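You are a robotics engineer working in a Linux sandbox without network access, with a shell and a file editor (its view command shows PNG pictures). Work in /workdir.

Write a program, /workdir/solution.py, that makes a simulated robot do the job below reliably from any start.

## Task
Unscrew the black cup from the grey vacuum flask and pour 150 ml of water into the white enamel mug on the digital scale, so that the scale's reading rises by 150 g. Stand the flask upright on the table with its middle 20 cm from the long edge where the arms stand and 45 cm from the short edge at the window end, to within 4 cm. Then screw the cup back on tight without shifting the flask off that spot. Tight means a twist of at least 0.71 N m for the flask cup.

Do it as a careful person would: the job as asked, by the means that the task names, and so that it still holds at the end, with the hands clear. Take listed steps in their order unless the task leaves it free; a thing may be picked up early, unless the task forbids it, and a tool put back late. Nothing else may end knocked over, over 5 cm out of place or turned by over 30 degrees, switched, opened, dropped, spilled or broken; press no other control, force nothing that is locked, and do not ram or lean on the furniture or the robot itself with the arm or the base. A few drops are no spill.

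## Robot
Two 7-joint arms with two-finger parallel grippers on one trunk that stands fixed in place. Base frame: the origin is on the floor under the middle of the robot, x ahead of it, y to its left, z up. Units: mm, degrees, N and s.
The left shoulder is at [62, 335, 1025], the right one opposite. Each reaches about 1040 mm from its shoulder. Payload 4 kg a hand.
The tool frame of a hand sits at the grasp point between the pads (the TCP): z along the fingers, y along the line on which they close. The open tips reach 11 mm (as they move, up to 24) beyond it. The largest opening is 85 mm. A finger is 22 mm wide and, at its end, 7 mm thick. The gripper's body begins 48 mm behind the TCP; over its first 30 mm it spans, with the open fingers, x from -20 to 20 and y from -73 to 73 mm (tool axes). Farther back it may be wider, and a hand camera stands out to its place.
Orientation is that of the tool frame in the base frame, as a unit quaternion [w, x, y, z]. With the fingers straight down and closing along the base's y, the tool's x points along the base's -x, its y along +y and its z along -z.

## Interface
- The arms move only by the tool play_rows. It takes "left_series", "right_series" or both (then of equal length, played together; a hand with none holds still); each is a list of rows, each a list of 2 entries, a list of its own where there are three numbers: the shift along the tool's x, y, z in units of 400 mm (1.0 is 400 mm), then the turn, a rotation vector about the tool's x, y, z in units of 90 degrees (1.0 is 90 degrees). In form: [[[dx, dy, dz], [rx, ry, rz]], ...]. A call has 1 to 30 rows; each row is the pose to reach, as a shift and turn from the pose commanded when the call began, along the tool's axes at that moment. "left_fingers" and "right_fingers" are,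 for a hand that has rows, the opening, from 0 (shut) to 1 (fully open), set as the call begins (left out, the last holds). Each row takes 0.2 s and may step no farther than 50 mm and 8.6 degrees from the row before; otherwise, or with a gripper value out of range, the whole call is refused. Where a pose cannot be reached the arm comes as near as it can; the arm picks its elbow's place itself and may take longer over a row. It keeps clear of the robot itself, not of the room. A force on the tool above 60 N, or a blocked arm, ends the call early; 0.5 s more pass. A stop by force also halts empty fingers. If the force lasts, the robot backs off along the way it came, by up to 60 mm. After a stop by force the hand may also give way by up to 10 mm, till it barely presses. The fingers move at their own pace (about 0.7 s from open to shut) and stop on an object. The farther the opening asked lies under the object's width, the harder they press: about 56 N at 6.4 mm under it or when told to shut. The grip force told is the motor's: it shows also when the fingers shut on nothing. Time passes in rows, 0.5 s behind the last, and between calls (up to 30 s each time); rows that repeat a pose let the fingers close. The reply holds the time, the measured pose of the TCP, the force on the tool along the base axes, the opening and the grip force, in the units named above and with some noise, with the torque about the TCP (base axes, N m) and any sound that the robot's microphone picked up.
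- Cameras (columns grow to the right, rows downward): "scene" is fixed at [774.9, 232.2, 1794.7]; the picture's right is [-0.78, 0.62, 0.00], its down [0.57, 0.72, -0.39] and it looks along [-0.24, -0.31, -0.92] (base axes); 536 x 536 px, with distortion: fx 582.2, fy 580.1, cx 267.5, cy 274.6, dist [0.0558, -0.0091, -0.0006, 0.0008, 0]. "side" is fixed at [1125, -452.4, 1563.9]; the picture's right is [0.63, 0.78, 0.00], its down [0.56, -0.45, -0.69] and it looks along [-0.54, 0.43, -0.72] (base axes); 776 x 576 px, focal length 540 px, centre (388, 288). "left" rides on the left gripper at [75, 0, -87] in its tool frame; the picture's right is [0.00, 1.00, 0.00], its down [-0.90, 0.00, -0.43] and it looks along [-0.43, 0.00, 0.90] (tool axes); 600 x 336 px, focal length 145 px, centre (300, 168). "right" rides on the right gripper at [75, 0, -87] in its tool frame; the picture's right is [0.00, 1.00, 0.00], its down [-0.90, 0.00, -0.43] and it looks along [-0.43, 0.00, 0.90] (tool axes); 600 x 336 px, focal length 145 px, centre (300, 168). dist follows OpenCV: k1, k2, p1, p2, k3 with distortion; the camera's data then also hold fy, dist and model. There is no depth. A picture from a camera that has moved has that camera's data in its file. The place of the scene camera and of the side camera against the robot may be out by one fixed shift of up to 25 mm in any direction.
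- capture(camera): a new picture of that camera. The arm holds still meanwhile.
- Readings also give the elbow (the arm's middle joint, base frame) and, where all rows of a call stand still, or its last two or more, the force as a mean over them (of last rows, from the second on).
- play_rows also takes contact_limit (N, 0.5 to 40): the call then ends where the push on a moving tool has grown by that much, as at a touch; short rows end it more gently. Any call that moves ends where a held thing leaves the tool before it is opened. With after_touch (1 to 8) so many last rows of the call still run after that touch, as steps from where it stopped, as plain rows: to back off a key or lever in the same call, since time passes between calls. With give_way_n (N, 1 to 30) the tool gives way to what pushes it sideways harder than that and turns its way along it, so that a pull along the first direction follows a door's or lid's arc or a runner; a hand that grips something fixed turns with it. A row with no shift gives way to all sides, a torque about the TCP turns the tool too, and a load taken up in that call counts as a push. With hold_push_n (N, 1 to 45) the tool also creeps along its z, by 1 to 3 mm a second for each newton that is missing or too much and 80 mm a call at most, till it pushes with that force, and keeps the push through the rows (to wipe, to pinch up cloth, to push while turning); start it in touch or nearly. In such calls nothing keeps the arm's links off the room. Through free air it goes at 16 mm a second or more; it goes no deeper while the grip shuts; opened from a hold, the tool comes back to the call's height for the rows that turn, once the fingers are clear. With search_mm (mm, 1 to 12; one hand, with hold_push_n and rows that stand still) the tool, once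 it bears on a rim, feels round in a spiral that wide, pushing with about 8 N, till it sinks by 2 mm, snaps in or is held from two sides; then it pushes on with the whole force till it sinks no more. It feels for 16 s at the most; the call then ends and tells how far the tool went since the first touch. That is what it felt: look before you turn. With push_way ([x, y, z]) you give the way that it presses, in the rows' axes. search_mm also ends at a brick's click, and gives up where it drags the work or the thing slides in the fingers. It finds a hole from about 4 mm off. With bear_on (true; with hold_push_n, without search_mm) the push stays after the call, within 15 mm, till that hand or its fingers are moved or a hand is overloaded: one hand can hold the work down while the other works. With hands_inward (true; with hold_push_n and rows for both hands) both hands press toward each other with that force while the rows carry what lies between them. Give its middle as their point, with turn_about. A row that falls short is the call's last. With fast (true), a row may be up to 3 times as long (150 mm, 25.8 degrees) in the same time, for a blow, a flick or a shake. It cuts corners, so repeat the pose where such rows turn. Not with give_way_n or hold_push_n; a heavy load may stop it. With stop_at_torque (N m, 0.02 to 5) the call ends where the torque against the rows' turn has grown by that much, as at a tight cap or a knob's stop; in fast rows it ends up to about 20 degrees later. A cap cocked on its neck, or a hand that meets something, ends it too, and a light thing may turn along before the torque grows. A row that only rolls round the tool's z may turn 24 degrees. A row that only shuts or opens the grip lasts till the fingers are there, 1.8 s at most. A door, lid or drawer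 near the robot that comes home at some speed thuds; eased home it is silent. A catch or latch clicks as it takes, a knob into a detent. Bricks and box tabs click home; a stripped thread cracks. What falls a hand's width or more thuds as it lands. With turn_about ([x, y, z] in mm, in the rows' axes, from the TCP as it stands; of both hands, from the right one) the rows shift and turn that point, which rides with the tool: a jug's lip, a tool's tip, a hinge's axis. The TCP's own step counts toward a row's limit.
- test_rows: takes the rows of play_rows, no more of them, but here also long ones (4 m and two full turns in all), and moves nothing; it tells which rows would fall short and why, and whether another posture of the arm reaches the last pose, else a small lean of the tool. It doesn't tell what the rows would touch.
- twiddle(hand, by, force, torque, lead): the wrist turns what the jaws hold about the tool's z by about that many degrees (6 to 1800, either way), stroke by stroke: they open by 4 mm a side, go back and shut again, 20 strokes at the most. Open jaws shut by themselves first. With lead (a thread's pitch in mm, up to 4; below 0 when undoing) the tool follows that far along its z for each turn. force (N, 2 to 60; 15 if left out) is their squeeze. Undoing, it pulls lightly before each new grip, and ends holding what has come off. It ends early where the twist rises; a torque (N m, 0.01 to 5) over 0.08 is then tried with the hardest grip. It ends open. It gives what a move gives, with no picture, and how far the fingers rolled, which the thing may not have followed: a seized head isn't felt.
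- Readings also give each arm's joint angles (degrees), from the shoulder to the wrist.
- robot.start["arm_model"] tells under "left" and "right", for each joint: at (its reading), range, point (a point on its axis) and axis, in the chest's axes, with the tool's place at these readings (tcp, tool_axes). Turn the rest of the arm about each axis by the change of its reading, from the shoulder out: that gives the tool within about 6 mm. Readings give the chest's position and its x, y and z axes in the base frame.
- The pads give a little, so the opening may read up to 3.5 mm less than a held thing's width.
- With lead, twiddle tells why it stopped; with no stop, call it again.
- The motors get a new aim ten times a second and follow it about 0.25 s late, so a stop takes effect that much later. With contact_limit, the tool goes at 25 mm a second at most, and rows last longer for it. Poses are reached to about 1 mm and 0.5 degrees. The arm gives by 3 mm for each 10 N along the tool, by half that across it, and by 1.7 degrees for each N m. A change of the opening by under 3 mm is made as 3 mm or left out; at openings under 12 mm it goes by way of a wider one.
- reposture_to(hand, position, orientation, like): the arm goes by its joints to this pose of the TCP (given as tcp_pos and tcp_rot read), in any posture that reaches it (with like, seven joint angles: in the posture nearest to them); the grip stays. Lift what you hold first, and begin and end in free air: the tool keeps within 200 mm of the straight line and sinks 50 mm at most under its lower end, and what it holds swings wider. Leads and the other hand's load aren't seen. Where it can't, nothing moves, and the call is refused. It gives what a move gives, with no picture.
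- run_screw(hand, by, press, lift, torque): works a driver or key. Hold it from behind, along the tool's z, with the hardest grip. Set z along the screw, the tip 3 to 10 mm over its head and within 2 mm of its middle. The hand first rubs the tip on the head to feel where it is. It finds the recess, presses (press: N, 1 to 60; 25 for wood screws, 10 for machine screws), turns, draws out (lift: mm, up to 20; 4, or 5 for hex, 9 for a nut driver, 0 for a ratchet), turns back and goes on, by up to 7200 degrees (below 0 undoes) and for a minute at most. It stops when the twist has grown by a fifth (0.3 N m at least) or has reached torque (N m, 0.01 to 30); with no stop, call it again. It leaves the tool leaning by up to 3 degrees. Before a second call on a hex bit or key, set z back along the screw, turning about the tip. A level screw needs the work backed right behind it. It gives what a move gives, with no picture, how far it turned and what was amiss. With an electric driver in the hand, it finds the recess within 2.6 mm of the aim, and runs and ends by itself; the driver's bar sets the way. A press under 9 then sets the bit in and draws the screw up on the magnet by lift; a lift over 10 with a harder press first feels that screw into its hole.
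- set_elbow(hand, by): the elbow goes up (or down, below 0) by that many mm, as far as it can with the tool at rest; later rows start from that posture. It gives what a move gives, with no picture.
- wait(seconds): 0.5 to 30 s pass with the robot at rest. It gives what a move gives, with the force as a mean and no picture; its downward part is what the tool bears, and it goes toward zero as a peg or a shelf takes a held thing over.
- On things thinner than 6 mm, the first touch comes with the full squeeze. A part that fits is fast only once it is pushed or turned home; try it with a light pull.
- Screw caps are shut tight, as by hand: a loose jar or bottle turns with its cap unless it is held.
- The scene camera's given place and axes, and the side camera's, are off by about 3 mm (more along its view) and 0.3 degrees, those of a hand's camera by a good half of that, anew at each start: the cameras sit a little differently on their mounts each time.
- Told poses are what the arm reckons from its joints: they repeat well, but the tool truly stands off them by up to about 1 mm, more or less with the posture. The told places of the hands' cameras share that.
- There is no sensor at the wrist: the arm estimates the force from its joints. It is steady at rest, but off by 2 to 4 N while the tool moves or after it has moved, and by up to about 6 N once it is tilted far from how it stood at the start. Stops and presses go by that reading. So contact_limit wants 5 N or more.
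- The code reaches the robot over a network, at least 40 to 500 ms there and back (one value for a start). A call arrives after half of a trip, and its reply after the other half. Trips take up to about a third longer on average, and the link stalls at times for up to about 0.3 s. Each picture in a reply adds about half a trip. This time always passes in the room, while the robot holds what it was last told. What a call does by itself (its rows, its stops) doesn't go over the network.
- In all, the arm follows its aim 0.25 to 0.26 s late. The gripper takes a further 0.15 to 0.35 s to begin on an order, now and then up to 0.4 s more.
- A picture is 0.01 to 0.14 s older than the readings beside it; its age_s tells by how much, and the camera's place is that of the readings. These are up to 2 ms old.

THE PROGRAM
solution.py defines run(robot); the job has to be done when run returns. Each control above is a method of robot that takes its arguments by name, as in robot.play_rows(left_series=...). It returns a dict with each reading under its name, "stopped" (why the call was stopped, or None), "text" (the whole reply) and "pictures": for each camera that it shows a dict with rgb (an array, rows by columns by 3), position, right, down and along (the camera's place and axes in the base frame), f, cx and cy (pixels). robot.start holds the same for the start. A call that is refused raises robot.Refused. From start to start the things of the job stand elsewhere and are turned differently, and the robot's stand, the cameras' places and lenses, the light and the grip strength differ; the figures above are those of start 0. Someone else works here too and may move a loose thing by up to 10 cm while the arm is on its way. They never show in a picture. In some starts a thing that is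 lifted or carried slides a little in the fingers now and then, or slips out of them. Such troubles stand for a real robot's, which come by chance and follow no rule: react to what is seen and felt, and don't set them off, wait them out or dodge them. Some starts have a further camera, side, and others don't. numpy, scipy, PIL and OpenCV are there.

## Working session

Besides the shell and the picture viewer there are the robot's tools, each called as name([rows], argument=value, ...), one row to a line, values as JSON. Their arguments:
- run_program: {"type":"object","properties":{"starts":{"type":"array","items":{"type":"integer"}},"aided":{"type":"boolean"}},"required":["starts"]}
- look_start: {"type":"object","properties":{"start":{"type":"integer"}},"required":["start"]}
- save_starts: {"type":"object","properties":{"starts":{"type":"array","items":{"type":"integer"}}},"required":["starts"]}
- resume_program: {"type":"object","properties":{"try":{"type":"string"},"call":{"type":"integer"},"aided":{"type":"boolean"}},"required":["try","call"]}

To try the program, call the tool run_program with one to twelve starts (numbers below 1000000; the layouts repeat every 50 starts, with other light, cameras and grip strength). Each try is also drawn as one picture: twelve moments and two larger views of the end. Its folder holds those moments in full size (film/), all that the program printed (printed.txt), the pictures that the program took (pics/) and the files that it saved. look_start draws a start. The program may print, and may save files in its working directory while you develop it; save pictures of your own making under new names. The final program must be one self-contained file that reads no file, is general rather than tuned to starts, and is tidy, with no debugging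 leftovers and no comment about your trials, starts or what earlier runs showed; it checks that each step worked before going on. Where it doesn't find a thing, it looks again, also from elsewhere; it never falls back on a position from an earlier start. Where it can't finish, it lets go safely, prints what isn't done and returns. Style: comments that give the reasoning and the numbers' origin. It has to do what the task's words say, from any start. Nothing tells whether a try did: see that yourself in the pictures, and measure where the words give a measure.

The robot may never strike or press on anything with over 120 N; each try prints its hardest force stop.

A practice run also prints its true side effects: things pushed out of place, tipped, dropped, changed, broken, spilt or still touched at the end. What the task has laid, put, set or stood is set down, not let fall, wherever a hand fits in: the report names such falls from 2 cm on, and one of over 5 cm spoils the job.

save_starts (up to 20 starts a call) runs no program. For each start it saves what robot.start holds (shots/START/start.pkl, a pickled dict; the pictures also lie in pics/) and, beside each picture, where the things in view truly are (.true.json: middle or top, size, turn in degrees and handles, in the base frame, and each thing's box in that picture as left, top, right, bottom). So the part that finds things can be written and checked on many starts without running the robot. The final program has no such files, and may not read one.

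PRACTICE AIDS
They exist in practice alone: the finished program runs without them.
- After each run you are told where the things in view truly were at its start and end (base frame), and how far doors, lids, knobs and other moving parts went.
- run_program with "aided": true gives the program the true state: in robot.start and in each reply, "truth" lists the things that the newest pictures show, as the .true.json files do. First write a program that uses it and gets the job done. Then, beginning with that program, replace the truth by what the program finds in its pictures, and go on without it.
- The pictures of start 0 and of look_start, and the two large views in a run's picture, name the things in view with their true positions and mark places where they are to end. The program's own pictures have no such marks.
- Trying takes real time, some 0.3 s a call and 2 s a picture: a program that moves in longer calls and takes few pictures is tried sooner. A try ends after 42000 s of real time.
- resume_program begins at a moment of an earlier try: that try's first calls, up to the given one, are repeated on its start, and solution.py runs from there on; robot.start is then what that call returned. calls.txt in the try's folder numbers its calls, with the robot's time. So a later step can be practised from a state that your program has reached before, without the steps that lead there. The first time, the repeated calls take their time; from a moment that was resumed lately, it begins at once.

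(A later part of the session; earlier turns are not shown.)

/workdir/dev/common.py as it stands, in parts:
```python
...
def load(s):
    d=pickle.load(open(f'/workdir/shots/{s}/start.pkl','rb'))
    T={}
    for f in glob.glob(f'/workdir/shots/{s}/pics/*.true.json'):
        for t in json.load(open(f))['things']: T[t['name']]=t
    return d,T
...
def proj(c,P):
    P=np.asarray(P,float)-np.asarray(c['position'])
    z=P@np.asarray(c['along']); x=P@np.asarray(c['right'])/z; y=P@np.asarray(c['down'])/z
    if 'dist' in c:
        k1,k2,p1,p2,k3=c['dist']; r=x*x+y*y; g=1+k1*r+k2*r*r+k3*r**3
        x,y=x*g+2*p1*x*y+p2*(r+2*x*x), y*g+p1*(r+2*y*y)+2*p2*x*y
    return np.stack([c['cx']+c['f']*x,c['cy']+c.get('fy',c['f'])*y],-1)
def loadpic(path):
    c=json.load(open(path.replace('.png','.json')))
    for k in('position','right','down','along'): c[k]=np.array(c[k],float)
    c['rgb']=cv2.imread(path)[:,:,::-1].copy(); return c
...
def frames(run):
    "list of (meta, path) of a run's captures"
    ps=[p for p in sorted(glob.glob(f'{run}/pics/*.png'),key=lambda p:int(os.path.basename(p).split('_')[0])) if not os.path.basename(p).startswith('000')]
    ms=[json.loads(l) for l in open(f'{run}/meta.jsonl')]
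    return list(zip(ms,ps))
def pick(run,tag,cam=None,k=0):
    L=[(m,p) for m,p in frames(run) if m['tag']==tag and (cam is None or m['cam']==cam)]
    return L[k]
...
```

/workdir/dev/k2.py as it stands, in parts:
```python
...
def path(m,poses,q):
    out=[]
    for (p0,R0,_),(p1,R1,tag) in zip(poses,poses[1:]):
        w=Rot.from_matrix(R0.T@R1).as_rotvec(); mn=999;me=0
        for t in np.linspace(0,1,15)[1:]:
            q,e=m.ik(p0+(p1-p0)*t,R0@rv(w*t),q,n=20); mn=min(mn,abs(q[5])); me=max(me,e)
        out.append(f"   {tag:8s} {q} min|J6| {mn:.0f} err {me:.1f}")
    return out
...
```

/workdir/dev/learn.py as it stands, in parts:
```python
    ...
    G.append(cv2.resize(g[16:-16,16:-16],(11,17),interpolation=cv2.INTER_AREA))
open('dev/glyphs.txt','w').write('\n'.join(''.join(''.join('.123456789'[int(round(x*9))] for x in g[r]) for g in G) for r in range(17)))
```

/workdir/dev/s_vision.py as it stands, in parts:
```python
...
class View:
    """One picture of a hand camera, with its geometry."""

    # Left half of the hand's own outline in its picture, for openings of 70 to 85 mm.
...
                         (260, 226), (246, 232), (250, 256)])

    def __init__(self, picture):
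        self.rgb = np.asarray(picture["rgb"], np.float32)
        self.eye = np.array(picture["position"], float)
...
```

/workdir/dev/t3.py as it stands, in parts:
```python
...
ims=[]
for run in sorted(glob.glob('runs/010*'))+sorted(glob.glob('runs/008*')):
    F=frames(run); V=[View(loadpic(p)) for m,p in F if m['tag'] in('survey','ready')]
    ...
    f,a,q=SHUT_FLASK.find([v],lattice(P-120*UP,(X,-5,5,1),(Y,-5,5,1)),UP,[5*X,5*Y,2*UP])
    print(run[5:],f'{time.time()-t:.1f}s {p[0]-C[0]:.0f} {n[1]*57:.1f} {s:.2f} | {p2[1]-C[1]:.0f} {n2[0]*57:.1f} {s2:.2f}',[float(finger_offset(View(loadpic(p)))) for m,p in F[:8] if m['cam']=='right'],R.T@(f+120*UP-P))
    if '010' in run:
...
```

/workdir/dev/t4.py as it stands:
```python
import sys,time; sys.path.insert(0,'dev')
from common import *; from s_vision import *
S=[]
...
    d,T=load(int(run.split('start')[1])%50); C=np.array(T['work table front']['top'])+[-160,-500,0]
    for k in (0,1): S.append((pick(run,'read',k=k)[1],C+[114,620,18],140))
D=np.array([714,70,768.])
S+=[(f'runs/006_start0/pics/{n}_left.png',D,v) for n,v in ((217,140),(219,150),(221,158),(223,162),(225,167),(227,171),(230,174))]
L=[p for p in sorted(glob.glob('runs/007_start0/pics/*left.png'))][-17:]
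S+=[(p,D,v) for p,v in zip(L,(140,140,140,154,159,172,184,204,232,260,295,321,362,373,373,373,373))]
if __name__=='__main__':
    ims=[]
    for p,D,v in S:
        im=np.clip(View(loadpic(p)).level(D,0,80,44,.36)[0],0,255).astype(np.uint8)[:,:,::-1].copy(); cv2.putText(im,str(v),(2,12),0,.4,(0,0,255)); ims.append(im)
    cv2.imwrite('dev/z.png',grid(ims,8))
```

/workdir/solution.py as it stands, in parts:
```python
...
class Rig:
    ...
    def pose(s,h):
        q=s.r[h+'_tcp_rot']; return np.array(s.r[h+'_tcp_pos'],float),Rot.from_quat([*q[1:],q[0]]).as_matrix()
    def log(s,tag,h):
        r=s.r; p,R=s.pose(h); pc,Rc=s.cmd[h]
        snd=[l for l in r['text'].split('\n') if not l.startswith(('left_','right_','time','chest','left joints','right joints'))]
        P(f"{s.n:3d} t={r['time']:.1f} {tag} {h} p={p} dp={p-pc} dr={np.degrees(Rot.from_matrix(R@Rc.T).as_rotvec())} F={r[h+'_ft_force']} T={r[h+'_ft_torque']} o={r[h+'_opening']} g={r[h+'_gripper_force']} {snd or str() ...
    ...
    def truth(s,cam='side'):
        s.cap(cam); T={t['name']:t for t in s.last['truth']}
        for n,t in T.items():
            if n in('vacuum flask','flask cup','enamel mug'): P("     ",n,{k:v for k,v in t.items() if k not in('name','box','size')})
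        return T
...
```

```bash
cd /workdir && cat > dev/p1.py <<'E'
"""Open the vacuum flask, pour 150 g into the mug on the scale, stand the flask on its spot and shut it.

The spot is out of reach from above, so both hands work from the side: the right one holds the flask,
the left one turns the cup in strokes and keeps it while its camera reads the scale.
Everything is found with the hand cameras, whose places are known ten times better than the fixed ones'.
Units are mm, degrees, s, g and N m. Headings count from the base's x towards its y.
"""
import cv2
import numpy as np
from scipy.spatial.transform import Rotation

AHEAD, LEFT, UP = np.eye(3)

# From the task.
GRAMS = 150
SPOT = (200, 450)           # from the long edge and from the short edge at the window
TIGHT = 0.71

# From the robot's description.
RIGHT_SHOULDER = np.array([62.0, -335.0, 1025.0])
CAMERA_MOUNT = np.array([75.0, 0.0, -87.0])
HAND_LENGTH = 309           # wrist centre to TCP, by the arm model

# Sizes of the things, measured in the hand cameras' pictures.
TABLE_TOP = 750.0
SCALE_TOP = TABLE_TOP + 18
MUG_RIM = SCALE_TOP + 80
BODY_RADIUS, NECK_RADIUS = 38.0, 27.5
SHOULDER_HEIGHT, FLASK_HEIGHT = 191.5, 253.0
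CUP_SEAT, CUP_HEIGHT = 199.0, 66.0      # the shut cup's rim above the flask's foot; the cup's own height
THREAD_PITCH = 4.0

# How the things are handled.
FLASK_GRIP = 115            # above the foot: at the centre of mass, and the wrist passes over small things
CUP_GRIP = 30               # above the cup's rim: clear of the other hand's camera
CUP_PITCH = 10              # the left hand dips this much, for the same reason
HOLD_HEADING = 45           # the right hand comes from the right and leaves room for ...
STROKE = (-60, 0)           # ... the left one to swing between these headings
WORK_PLACE = (120, 420)     # near the spot, but well within both arms' reach
CARRY_HEIGHT = 22           # clears the table, yet a flask that slips lands upright


class Trouble(Exception):
    """A step did not work."""


# ---------------------------------------------------------------------------------------------- geometry

def unit(vector):
    return vector / np.linalg.norm(vector, axis=-1, keepdims=True)


def towards(heading):
    return np.array([np.cos(np.radians(heading)), np.sin(np.radians(heading)), 0.0])


def heading_of(vector):
    return np.degrees(np.arctan2(vector[1], vector[0]))


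def apart(a, b):
    """The distance as seen from above."""
    return np.linalg.norm((a - b)[..., :2], axis=-1)


def at_height(point, height):
    return np.array([point[0], point[1], height])


def side_axes(heading, pitch=0.0, roll=0.0):
    """Tool axes (as columns) of a hand that points along heading, dipped by pitch, with its camera on top."""
    level = np.column_stack([UP, towards(heading - 90), towards(heading)])
    return level @ Rotation.from_euler("YZ", [-pitch, roll], degrees=True).as_matrix()


def turn_between(a, b):
    """The smallest rotation that takes the unit vector a to b."""
    return Rotation.from_quat([*np.cross(a, b), 1 + a @ b]).as_matrix()


def lattice(origin, *spans):
    """A grid of points round origin; each span is (direction, from, to, step)."""
    points = np.array([origin], float)
    for way, low, high, step in spans:
        points = (points[:, None] + np.arange(low, high + step / 2, step)[:, None] * way).reshape(-1, 3)
    return points


# ------------------------------------------------------------------------------------------------ seeing

class View:
    """One picture of a hand camera, with its geometry."""

    # The left half of the hand's own outline in its picture, for openings of 70 to 85 mm.
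    OWN_HAND = np.array([(55, 336), (138, 236), (203, 222), (210, 198), (236, 183), (254, 190),
                         (260, 226), (246, 232), (250, 256)])

    def __init__(self, picture, eye):
        self.rgb = np.asarray(picture["rgb"], np.float32)
        self.eye = eye
        self.axes = np.array([picture[k] for k in ("right", "down", "along")], float)
        self.focal = picture["f"]
        self.centre = np.array([picture["cx"], picture["cy"]]) - 0.5
        self.clear = np.zeros(self.rgb.shape[:2], np.uint8)
        self.clear[3:-3, 3:-3] = 1
        mirrored = self.OWN_HAND[::-1] * (-1, 1) + (self.rgb.shape[1], 0)
        cv2.fillPoly(self.clear, [np.vstack([self.OWN_HAND, mirrored]).astype(np.int32)], 0)
        # Brightness and two colour differences: the grey flask differs from the wall mostly in tint.
        mix = np.float32([[1 / 3, 1 / 3, 1 / 3], [0.8, 0, -0.8], [-0.4, 0.8, -0.4]])
        self.tones = cv2.GaussianBlur(cv2.transform(self.rgb, mix), (0, 0), 0.8)

    def pixels(self, points):
        local = (points - self.eye) @ self.axes.T
        return self.centre + self.focal * local[..., :2] / np.maximum(local[..., 2:], 1.0)

    def grain(self, point):
        """Millimetres to a pixel at that point."""
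        return max((point - self.eye) @ self.axes[2], 60) / self.focal

    def level(self, middle, heading, width, depth, grain):
        """The level plane through middle, seen from above with heading upward, and which of it is in sight."""
        right, down = np.meshgrid(*(np.arange(grain / 2, size, grain) - size / 2 for size in (width, depth)))
        pixels = self.pixels(middle + right[..., None] * towards(heading - 90) - down[..., None] * towards(heading))
        return sample(self.rgb, pixels), nearest(self.clear, pixels) > 0

    def edge_field(self):
        """Each pixel's edge direction as a doubled angle, of length near 1 above the grain (3 levels a pixel)."""
        dx, dy = (cv2.Sobel(self.tones, cv2.CV_32F, *order) / 8 for order in ((1, 0), (0, 1)))
        return ((dx + 1j * dy) ** 2).sum(2) / ((dx * dx + dy * dy).sum(2) + 3 ** 2)


def nearest(image, pixels):
    column = np.clip(np.rint(pixels[..., 0]), 0, image.shape[1] - 1).astype(int)
    row = np.clip(np.rint(pixels[..., 1]), 0, image.shape[0] - 1).astype(int)
    return image[row, column]


def sample(image, pixels):
    return cv2.remap(image, pixels.astype(np.float32), None, cv2.INTER_CUBIC, borderMode=cv2.BORDER_REPLICATE)


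class Shape:
    """A turned solid, found by laying its outline on the edges in pictures. Its pose is a foot and an axis.

    profile lists (height, radius, shade) from the foot up. The shade is that of the wall above the point:
    1 darker than anything behind it, -1 lighter, 0 either, None left out of the outline.
    bands lists (height, radius, shade) of rings where the colour changes: 1 dark above, -1 dark below.
    """

    def __init__(self, profile, bands=()):
        walls, rings, slopes = [], [], [-np.pi / 2]
        turns = np.radians(np.arange(5, 360, 10))
        for (h0, r0, shade), (h1, r1, _) in zip(profile, profile[1:]):
            slopes.append(np.arctan2(r0 - r1, h1 - h0))
            count = max(1, round(np.hypot(h1 - h0, 2 * (r1 - r0)) / 4))
            if shade is not None:
                walls += [(h0 + t * (h1 - h0), r0 + t * (r1 - r0), side, slopes[-1], shade)
                          for t in (np.arange(count) + 0.5) / count for side in (-1, 1)]
        slopes.append(np.pi / 2)
        for (h, r, shade), below, above in zip(profile, slopes, slopes[1:]):
            if shade is not None and above > below + 0.2:
                rings += [(h, r, turn, below, above, shade, False) for turn in turns]
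        for h, r, shade in bands:
            rings += [(h, r, turn, 0, 0, shade, True) for turn in turns if np.cos(turn) > 0]
        self.walls, self.rings = np.array(walls).T, np.array(rings).T

    def outline(self, view, feet, axes):
        """For each pose the outline's pixels, their outward normals and which are in sight; and their shades."""
        foot, axis = np.broadcast_arrays(np.atleast_2d(feet)[:, None], np.atleast_2d(axes)[:, None])
        eye_height = ((view.eye - foot) * axis).sum(-1)
        across = view.eye - foot - eye_height[..., None] * axis
        distance, front = np.linalg.norm(across, axis=-1), unit(across)
        flank = np.cross(axis, front)

        # A wall's outline runs where the line of sight grazes it.
        h, r, side, slope, wall_shades = self.walls
        cosine = (r - np.tan(slope) * (eye_height - h)) / distance
        turn = side * np.arccos(np.clip(cosine, -1, 1))
        radial = np.cos(turn)[..., None] * front + np.sin(turn)[..., None] * flank
        points = [foot + h[:, None] * axis + r[:, None] * radial]
        ways = [side[:, None] * (np.cos(slope)[:, None] * axis - np.sin(slope)[:, None] * radial)]
        shown = [np.abs(cosine) < 0.95]

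        # A corner's ring is outline where just one of its two faces looks at the camera.
        h, r, turn, below, above, ring_shades, band = self.rings
        lower, upper = (np.cos(s) * (distance * np.cos(turn) - r) + np.sin(s) * (eye_height - h) > 0
                        for s in (below, above))
        radial = np.cos(turn)[:, None] * front + np.sin(turn)[:, None] * flank
        points.append(foot + h[:, None] * axis + r[:, None] * radial)
        ways.append(np.cross(axis, radial) * np.where(upper, 1, -1)[..., None])
        shown.append(np.where(band > 0, upper, lower != upper))

        points, ways, shown = (np.concatenate(parts, 1) for parts in (points, ways, shown))
        pixels = view.pixels(points)
        normals = unit(view.pixels(points + 0.1 * ways) - pixels + 1e-9)[..., ::-1] * (-1, 1)
        return pixels, normals, shown & (nearest(view.clear, pixels) > 0), np.r_[wall_shades, ring_shades]

    def scores(self, views, feet, axes):
        """How well each pose's outline lies along edges, from about 0 (by chance) towards 1."""
        feet, axes = np.broadcast_arrays(np.atleast_2d(feet), axes)
        total, count = np.zeros((2, len(feet)))
        for view in views:
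            field = view.edge_field()
            for part in (slice(i, i + 1000) for i in range(0, len(feet), 1000)):
                pixels, normals, shown, shades = self.outline(view, feet[part], axes[part])
                match = (nearest(field, pixels) * (normals[..., 0] - 1j * normals[..., 1]) ** 2).real
                outer, inner = (nearest(view.tones[..., 0], pixels + k * normals) for k in (1.2, -1.2))
                total[part] += (np.where(shades * (outer - inner) < 0, -np.abs(match) / 2, match) * shown).sum(1)
                count[part] += shown.sum(1)
        return total / (count + 15 * len(views))     # a pose that is barely in sight cannot score high

    def fit(self, views, foot, axis, shifts, leans, pivot):
        """Draws the outline onto the nearest edges, by weighted least squares. Returns foot, axis and score.

        shifts and leans are the ways in which the place and the axis may change, each as long as it is
        uncertain. The solid leans about the height pivot.
        """
        shifts, leans = np.reshape(shifts, (-1, 3)), np.reshape(leans, (-1, 3))
        size = len(shifts) + len(leans)

        def pose(x):
            leant = unit(axis + x[..., len(shifts):] @ leans)
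            return foot + x[..., :len(shifts)] @ shifts + pivot * (axis - leant), leant

        x = np.zeros(size)
        for reach in (4, 3, 2.5, 2, 2, 2):
            matrix, vector = np.eye(size), -x
            for view in views:
                nudged = x + np.vstack([np.zeros(size), 0.01 * np.eye(size)])
                pixels, normals, shown, shades = self.outline(view, *pose(nudged))
                if shown[0].any():
                    pixels, normals, shades = pixels[:, shown[0]], normals[0, shown[0]], shades[shown[0]]
                    jacobian = ((pixels[1:] - pixels[0]) * normals).sum(-1) / 0.01
                    offsets, weights = nearest_edges(view, pixels[0], normals, shades, reach)
                    matrix = matrix + (jacobian * weights) @ jacobian.T
                    vector = vector + (jacobian * weights) @ offsets
            x = x + np.linalg.solve(matrix, vector)
        return (*pose(x), self.scores(views, *pose(x))[0])

    def find(self, views, feet, axes=UP, shifts=(20 * AHEAD, 20 * LEFT), leans=(), pivot=0.0):
        """Refines the four best of the poses given and returns the winner's foot, axis and score."""
        feet, axes = np.broadcast_arrays(feet, axes)
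        best = np.argsort(-self.scores(views, feet, axes))[:4]
        return max((self.fit(views, feet[i], axes[i], shifts, leans, pivot) for i in best), key=lambda fit: fit[2])

    def find_held(self, view, foot, axis, pivot, closing):
        """Finds a thing that may have slid and swivelled between pads that close along closing."""
        forward = unit(np.cross(axis, closing))
        freedom = ((8 * axis, 2 * closing, 8 * forward), (0.1 * forward, 0.01 * closing), pivot)
        step = 2 * view.grain(foot + pivot * axis)
        middles = lattice(foot + pivot * axis, (axis, -30, 8, 2 * step), (forward, -12, 12, 2 * step))
        axes = unit(lattice(axis, (forward, -0.2, 0.2, 0.05)))
        feet = (middles[:, None] - pivot * axes).reshape(-1, 3)
        foot, axis, _ = self.find([view], feet, np.tile(axes, (len(middles), 1)), *freedom)
        # The long sides fit at any height, so the height gets a finer search of its own.
        return self.find([view], lattice(foot, (axis, -40, 40, step / 2)), axis, *freedom)


def nearest_edges(view, pixels, normals, shades, reach):
    """For each outline point, how many pixels along its normal the likeliest edge lies, and a weight for it."""
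    steps = np.arange(-reach - 1, reach + 1.1, 0.5)
    line = pixels[:, None] + steps[:, None] * normals[:, None]
    along = (normals[:, ::-1] * (-1, 1))[:, None]
    tones = sum(sample(view.tones, line + k * along) for k in (-1.2, 0, 1.2)) / 3
    change = tones[:, 2:] - tones[:, :-2]
    strength = np.linalg.norm(change, axis=-1) * (shades[:, None] * change[..., 0] >= 0)
    before, here, after = strength[:, :-2], strength[:, 1:-1], strength[:, 2:]
    peak = (here > before) & (here >= after)
    offsets = steps[2:-2] + peak * 0.25 * (after - before) / np.maximum(2 * here - before - after, 1e-6)
    weights = peak * here ** 2 / (here ** 2 + 5 ** 2) / (1 + (3 * offsets / reach) ** 2)
    best = (np.arange(len(pixels)), (weights * np.sqrt(here)).argmax(1))
    return offsets[best], weights[best]


BODY_PROFILE = [(0, 37.5, 1), (9, BODY_RADIUS, 0), (SHOULDER_HEIGHT, BODY_RADIUS, 0)]
CUP_PROFILE = [(0, 37.3, 1), (8, 37, 1), (58, 33.6, 1), (63.5, 31.6, 1), (CUP_HEIGHT, 27, 1)]
FOOT_RING = (9, BODY_RADIUS, -1)
SHUT_FLASK = Shape(BODY_PROFILE + [(196, 30, None)] + [(CUP_SEAT + h, r, shade) for h, r, shade in CUP_PROFILE],
                   [FOOT_RING])
OPEN_FLASK = Shape(BODY_PROFILE + [(197, NECK_RADIUS, 0), (FLASK_HEIGHT, NECK_RADIUS, 0)], [FOOT_RING])
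CUP = Shape(CUP_PROFILE)
MUG = Shape([(0, 37.5, -1), (35, 39, 0), (76, 41, None), (78.5, 44, 1), (80.5, 42.5, 1)], [(76, 42, 1)])


def find_table_edge(views, headings, middle, length, depth):
    """A point on an edge of the table, the heading from it into the table, and a score up to 1.

    Lines near middle are tried: the pale top is brighter than the floor all along the edge.
    """
    best = (None, None, 0.0)
    for heading in headings:
        total = count = 0
        for view in views:
            plane, seen = view.level(middle, heading, length, depth, 3)
            light = np.log(np.maximum(plane[..., 1:].mean(2), 20))
            step = np.minimum(light[:-8], light[3:-5]) - np.maximum(light[5:-3], light[8:])
            seen = seen[:-8] & seen[8:]
            total, count = total + (np.tanh(step / 0.25) * seen).sum(1), count + seen.sum(1)
        score = total / (count + 30)
        row = score.argmax()
        if score[row] > best[2]:
            best = (middle + (depth / 2 - 3 * (row + 4.5)) * towards(heading), heading, score[row])
    return best


def find_green_patch(views, middle, size):
    """The place on the scale's level that looks most like the pale green display, and by how much."""
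    total = count = 0
    for view in views:
        plane, seen = view.level(middle, 0, size, size, 4)
        green = (plane[..., 1] - (plane[..., 0] + plane[..., 2]) / 2) / (plane.mean(2) + 30)
        # Strongly coloured things, such as tubs, are left out with their blurred borders.
        gaudy = cv2.blur(np.ptp(plane, axis=2) / (plane.max(2) + 30), (3, 3)) > 0.22
        seen &= cv2.dilate(gaudy.astype(np.uint8), np.ones((7, 7))) == 0
        patch = cv2.GaussianBlur(green, (0, 0), 2)
        around = np.median([np.roll(patch, (rows, columns), (0, 1))
                            for rows in (-9, 0, 9) for columns in (-9, 0, 9)], axis=0)
        total, count = total + (patch - around) * seen, count + seen
    score = total / (count + 0.5)
    row, column = np.unravel_index(score.argmax(), score.shape)
    return middle + (size / 2 - 4 * row - 2) * AHEAD + (size / 2 - 4 * column - 2) * LEFT, score.max()


class Display:
    """Reads the scale's three figures by matching them with pictures of its type."""

    # Ink of 0 to 9 and g as they look on the display, 11 by 17 mm each, one character to a square millimetre.
    TYPE = """
@GLYPHS@
    """
    CELLS = ((0, 0), (0, 22), (0, 45))      # where the figures begin (row, column), in half millimetres
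    UNIT_CELL = (8, 79)                     # and the g

    def __init__(self, middle, heading):
        self.middle, self.heading = middle, heading
        ink = np.float32([[int(c) for c in line.replace(".", "0")] for line in self.TYPE.split()])
        self.sharp = [cv2.resize(glyph, None, fx=2, fy=2) for glyph in np.hsplit(ink, 11)]
        self.blur = 1.5

    def match(self, view, heading, blur, leeway):
        """The worst correlation among the characters, the number they spell and the display's middle."""
        light = view.level(self.middle, heading, 52 + 2 * leeway, 22 + 2 * leeway, 0.5)[0].mean(2)
        # Dividing by the background takes out glare and shadows.
        ink = -light / (cv2.GaussianBlur(cv2.dilate(light, np.ones((11, 11))), (0, 0), 4) + 5)
        fits = np.array([cv2.matchTemplate(ink, cv2.GaussianBlur(glyph, (0, 0), blur, borderType=cv2.BORDER_CONSTANT),
                                           cv2.TM_CCOEFF_NORMED) for glyph in self.sharp])
        rows, columns = np.subtract(fits.shape[1:], self.UNIT_CELL)
        figures = np.array([fits[:10, r:r + rows, c:c + columns] for r, c in self.CELLS])
        total = figures.max(1).sum(0) + fits[10, -rows:, -columns:]
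        row, column = np.unravel_index(total.argmax(), total.shape)
        found = figures[:, :, row, column]
        shift = ((rows - 1) / 2 - row) * towards(heading) + (column - (columns - 1) / 2) * towards(heading - 90)
        return found.max(1).min(), int(found.argmax(1) @ (100, 10, 1)), self.middle + shift / 2

    def lock_on(self, view):
        """Settles the display's exact place and heading, and the camera's blur. Tells whether it is legible."""
        heading = max(self.heading + np.arange(-30, 31, 3), key=lambda h: self.match(view, h, self.blur, 25)[0])
        quality, _, middle = self.match(view, heading, self.blur, 25)
        if quality > 0.7:
            self.middle = middle
            self.heading = max(heading + np.arange(-3, 4), key=lambda h: self.match(view, h, self.blur, 4)[0])
            self.blur = max((1.0, 1.5, 2.0, 2.5, 3.0), key=lambda b: self.match(view, self.heading, b, 4)[0])
        return self.match(view, self.heading, self.blur, 4)[0] > 0.85

    def read(self, view):
        """Grams, or None. A clear figure correlates by over 0.9; below 0.72 it could be another one."""
        quality, grams, _ = self.match(view, self.heading, self.blur, 4)
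        return grams if quality > 0.72 else None


E
cat > dev/build.py <<'E'
import sys,os
s=open('dev/p1.py').read().replace('@GLYPHS@',open('dev/glyphs.txt').read())
if os.path.exists('dev/p2.py'): s+=open('dev/p2.py').read()
open('dev/main.py','w').write(s)
if len(sys.argv)>1 and sys.argv[1]!='final': s+='\n\n'+f'MODE={sys.argv[1]!r}\n'+open('dev/debug.py').read()
if len(sys.argv)>1: open('solution.py','w').write(s)
E
python3 dev/build.py; cat > dev/t5.py <<'E'
import sys,time; sys.path.insert(0,'dev')
from t4 import S
from common import *; from main import *
np.set_printoptions(precision=1,suppress=True,linewidth=200)
def tool(m,h):
    q=m[h+'_tcp_rot']; return np.array(m[h+'_tcp_pos']),Rotation.from_quat([*q[1:],q[0]]).as_matrix()
def view(m,p):
    P,R=tool(m,m['cam']); return View(loadpic(p),P+R@CAMERA_MOUNT)
if __name__=='__main__':
  o=[]
  for p,D,n in S:
    c=loadpic(p); v=View(c,c['position'])
    if n==140: d=Display(D+[5,-7,0],0); ok=d.lock_on(v); o.append(f'[{d.heading},{d.blur}{"" if ok else "!!"}]')
    q,g,_=d.match(v,d.heading,d.blur,4); o.append(f"{q:.2f}{'' if g==n else f' {g}!={n}'}")
  print(*o)
  for run in sorted(glob.glob('runs/010*')):
    d,T=load(int(run.split('start')[1])%50); C=np.array(T['work table front']['top'])+[-160,-500,0]
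    V=[view(*pick(run,'ready',c)) for c in('right','left')]
    p,h,s=find_table_edge(V,np.arange(-10,11),np.array([650,0,750.]),900,600); p2,h2,s2=find_table_edge(V[:1],[h+90],p+[350,-550,0],700,700)
    g,gs=find_green_patch(V,at_height(C+[300,600,0],768),800)
    f,a,q=MUG.find(V,lattice(g,(AHEAD,-160,160,4),(LEFT,-160,160,4)))
    f2,a,q2=SHUT_FLASK.find(V,lattice(C,(AHEAD,0,500,6),(LEFT,50,800,6)))
    print(run[5:],f'{p[0]-C[0]:.0f} {h} {s:.2f} | {p2[1]-C[1]:.0f} {s2:.2f}',g-C-[114,620,18],f'{gs:.3f}',f-C-[218,621,18],f'{q:.2f}',f2[:2]-T['vacuum flask']['centre'][:2],f'{q2:.2f}')
  for run in sorted(glob.glob('runs/008*')):
    o=[];t=time.time()
    for m,p in frames(run)[:24]:
        if m['tag'] in('lifted','tilted') and 'vacuum flask' in m['truth']:
            P,R=tool(m,'right'); sh=OPEN_FLASK if o else SHUT_FLASK
            f,a,q=sh.find_held(view(m,p),P-120*R[:,0],R[:,0],120,R[:,1]); o.append(f"{R.T@(f+126.5*a-m['truth']['vacuum flask']['centre'])} {np.degrees(np.arccos(a[2]))-m['truth']['vacuum flask']['tilt']:.0f} {q:.2f}")
        if m['tag'] in('off','over') and 'flask cup' in m['truth']:
            P,R=tool(m,'left'); f,a,q=CUP.find_held(view(m,p),P-33*UP,UP,33,R[:,1]); o.append(f"C{R.T@(f+33*a-m['truth']['flask cup']['centre'])} {np.degrees(np.arccos(a[2])):.0f}/{m['truth']['flask cup']['tilt']} {q:.2f}")
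    print(run[14:],f'{time.time()-t:.1f}s',*o)
E
python3 dev/t5.py
```

```text
[1,1.0] 0.97 [1,1.0] 0.94 [0,1.0] 0.95 [0,1.0] 0.95 [0,2.0] 0.91 [0,1.5] 0.92 [0,1.5] 0.88 [0,1.0] 0.94 [1,1.0] 0.95 [1,1.0] 0.95 [0,1.0] 0.95 [0,1.0] 0.94 [0,1.5] 0.95 [0,1.5] 0.89 [1,1.0] 0.93 [1,1.0] 0.93 [1,1.0] 0.88 [1,1.0] 0.91 [0,1.0] 0.94 [0,1.0] 0.94 [1,1.0] 0.94 [1,1.0] 0.94 [1,1.0] 0.96 [1,1.0] 0.93 [0,1.0] 0.98 0.98 0.97 0.98 0.98 0.98 0.98 [0,1.0] 0.97 [1,1.5] 0.97 [0,1.0] 0.97 0.96 0.95 0.97 0.96 0.96 0.93 0.96 0.94 0.93 0.95 0.94 0.96 0.95 0.96
010_start11 -4 0 0.70 | -4 0.75 [ 428. -378.    0.] 0.073 [ 227.2 -329.9    0. ] 0.10 [-0.7 -1. ] 0.64
010_start24 -18 0 0.79 | 6 0.74 [ 420. -266.    0.] 0.087 [ 271.4 -217.3    0. ] 0.08 [-0.9  1.4] 0.66
010_start25 -18 0 0.78 | -0 0.76 [ 420. -266.    0.] 0.072 [ 398.1 -143.3    0. ] 0.14 [-2.4 -1.7] 0.54
010_start30 -4 0 0.57 | -2 0.80 [ 420. -382.    0.] 0.089 [ 221.3 -322.8    0. ] 0.13 [-0.2 -1.3] 0.56
010_start62 -4 0 0.60 | 0 0.80 [ 552. -366.    0.] 0.088 [ 319.2 -487.4    0. ] 0.10 [0.6 0.6] 0.54
010_start66 -14 0 0.72 | -2 0.70 [ 428. -378.    0.] 0.066 [ 264.  -228.1    0. ] 0.05 [ 1.1 -4.6] 0.58
010_start8 -14 0 0.60 | 0 0.74 [ 416. -374.    0.] 0.113 [ 240.7 -318.5    0. ] 0.17 [0.7 1.3] 0.64
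010_start84 -4 0 0.68 | 0 0.79 [ 432. -374.    0.] 0.089 [ 229.8 -318.1    0. ] 0.08 [0.8 3.3] 0.69
1 1.0s [ 0.9  0.7 -2. ] 0 0.65 C[-1.5  0.2  2.7] 1/1 0.57 [ 0.9  1.2 -2.4] 0 0.60 [ 0.3  2.4 -2.5] 0 0.62
12 1.1s [-0.5  0.7  0.2] 0 0.66 C[ 2.6  1.9 -2.1] 0/1 0.68 [-0.6  1.  -0.5] -1 0.60 [-3.5  0.9 -0.1] 0 0.67
14 1.1s [-0.9  0.7 -0.8] 0 0.61 C[-3.1 -0.9  2.9] 0/0 0.59 [-1.1  1.2 -0.6] 0 0.53 [-0.9  0.9 -0.9] 0 0.67
17 1.0s [ 2.4  0.7 -0.3] 0 0.65 C[-2.2 -3.   2.9] 2/0 0.64 [ 1.9  0.3 -1.1] 0 0.58 [ 3.1  0.3 -0.2] -0 0.68
2 1.0s [-0.9  0.6  1.4] 0 0.67 C[-2.   0.5  0.9] 1/1 0.62 [-0.3  0.4  1.3] 1 0.60 [-0.2  0.1  1.4] -0 0.65
22 1.0s [ 3.3 -2.2  1.1] 0 0.65 C[ 1.5 -0.6 -1.3] 0/0 0.64 [ 1.3 -1.8  0.8] 0 0.57 [ 1.6 -2.3  0.2] -0 0.66
23 1.0s [-0.1  0.1 -0.2] 0 0.65 C[-1.5  1.6  0.8] 1/2 0.64 [-0.9 -0.  -0.5] -0 0.64 [-1.2 -0.2  0.2] -1 0.63
3 1.0s [0.5 1.2 1. ] 0 0.65 C[-1.5  1.5 -0.6] 2/0 0.65 [-0.9  0.3 -0.4] 0 0.56 [-0.3  0.9  0.2] -0 0.67
4 1.0s [-1.3 -0.   4.1] 0 0.64 C[-0.7  0.8  1.3] 3/0 0.65 [-1.5  0.1  3.3] 1 0.57 [-0.5  0.1  3.4] -0 0.69
6 1.0s [ 1.1 -0.4 -1.1] 0 0.64 C[ 2.1  1.  -3.1] 1/0 0.65 [ 0.9 -0.6 -0.7] 0 0.62 [ 0.3 -0.4 -1.1] -0 0.65
7 1.1s [ 2.1 -0.8  0.9] 0 0.62 C[ 1.7 -0.9 -2.7] 0/1 0.66 [ 2.5 -1.2  0.9] 0 0.62 [ 3.2 -0.5  1.3] 0 0.71
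9 1.0s [ 0.3 -0.2 -0.4] 0 0.61 C[ 1.2  0.2 -0.8] 0/2 0.63 [-1.3 -0.2  0.4] 0 0.55 [1.3 0.2 0.4] 0 0.63
```

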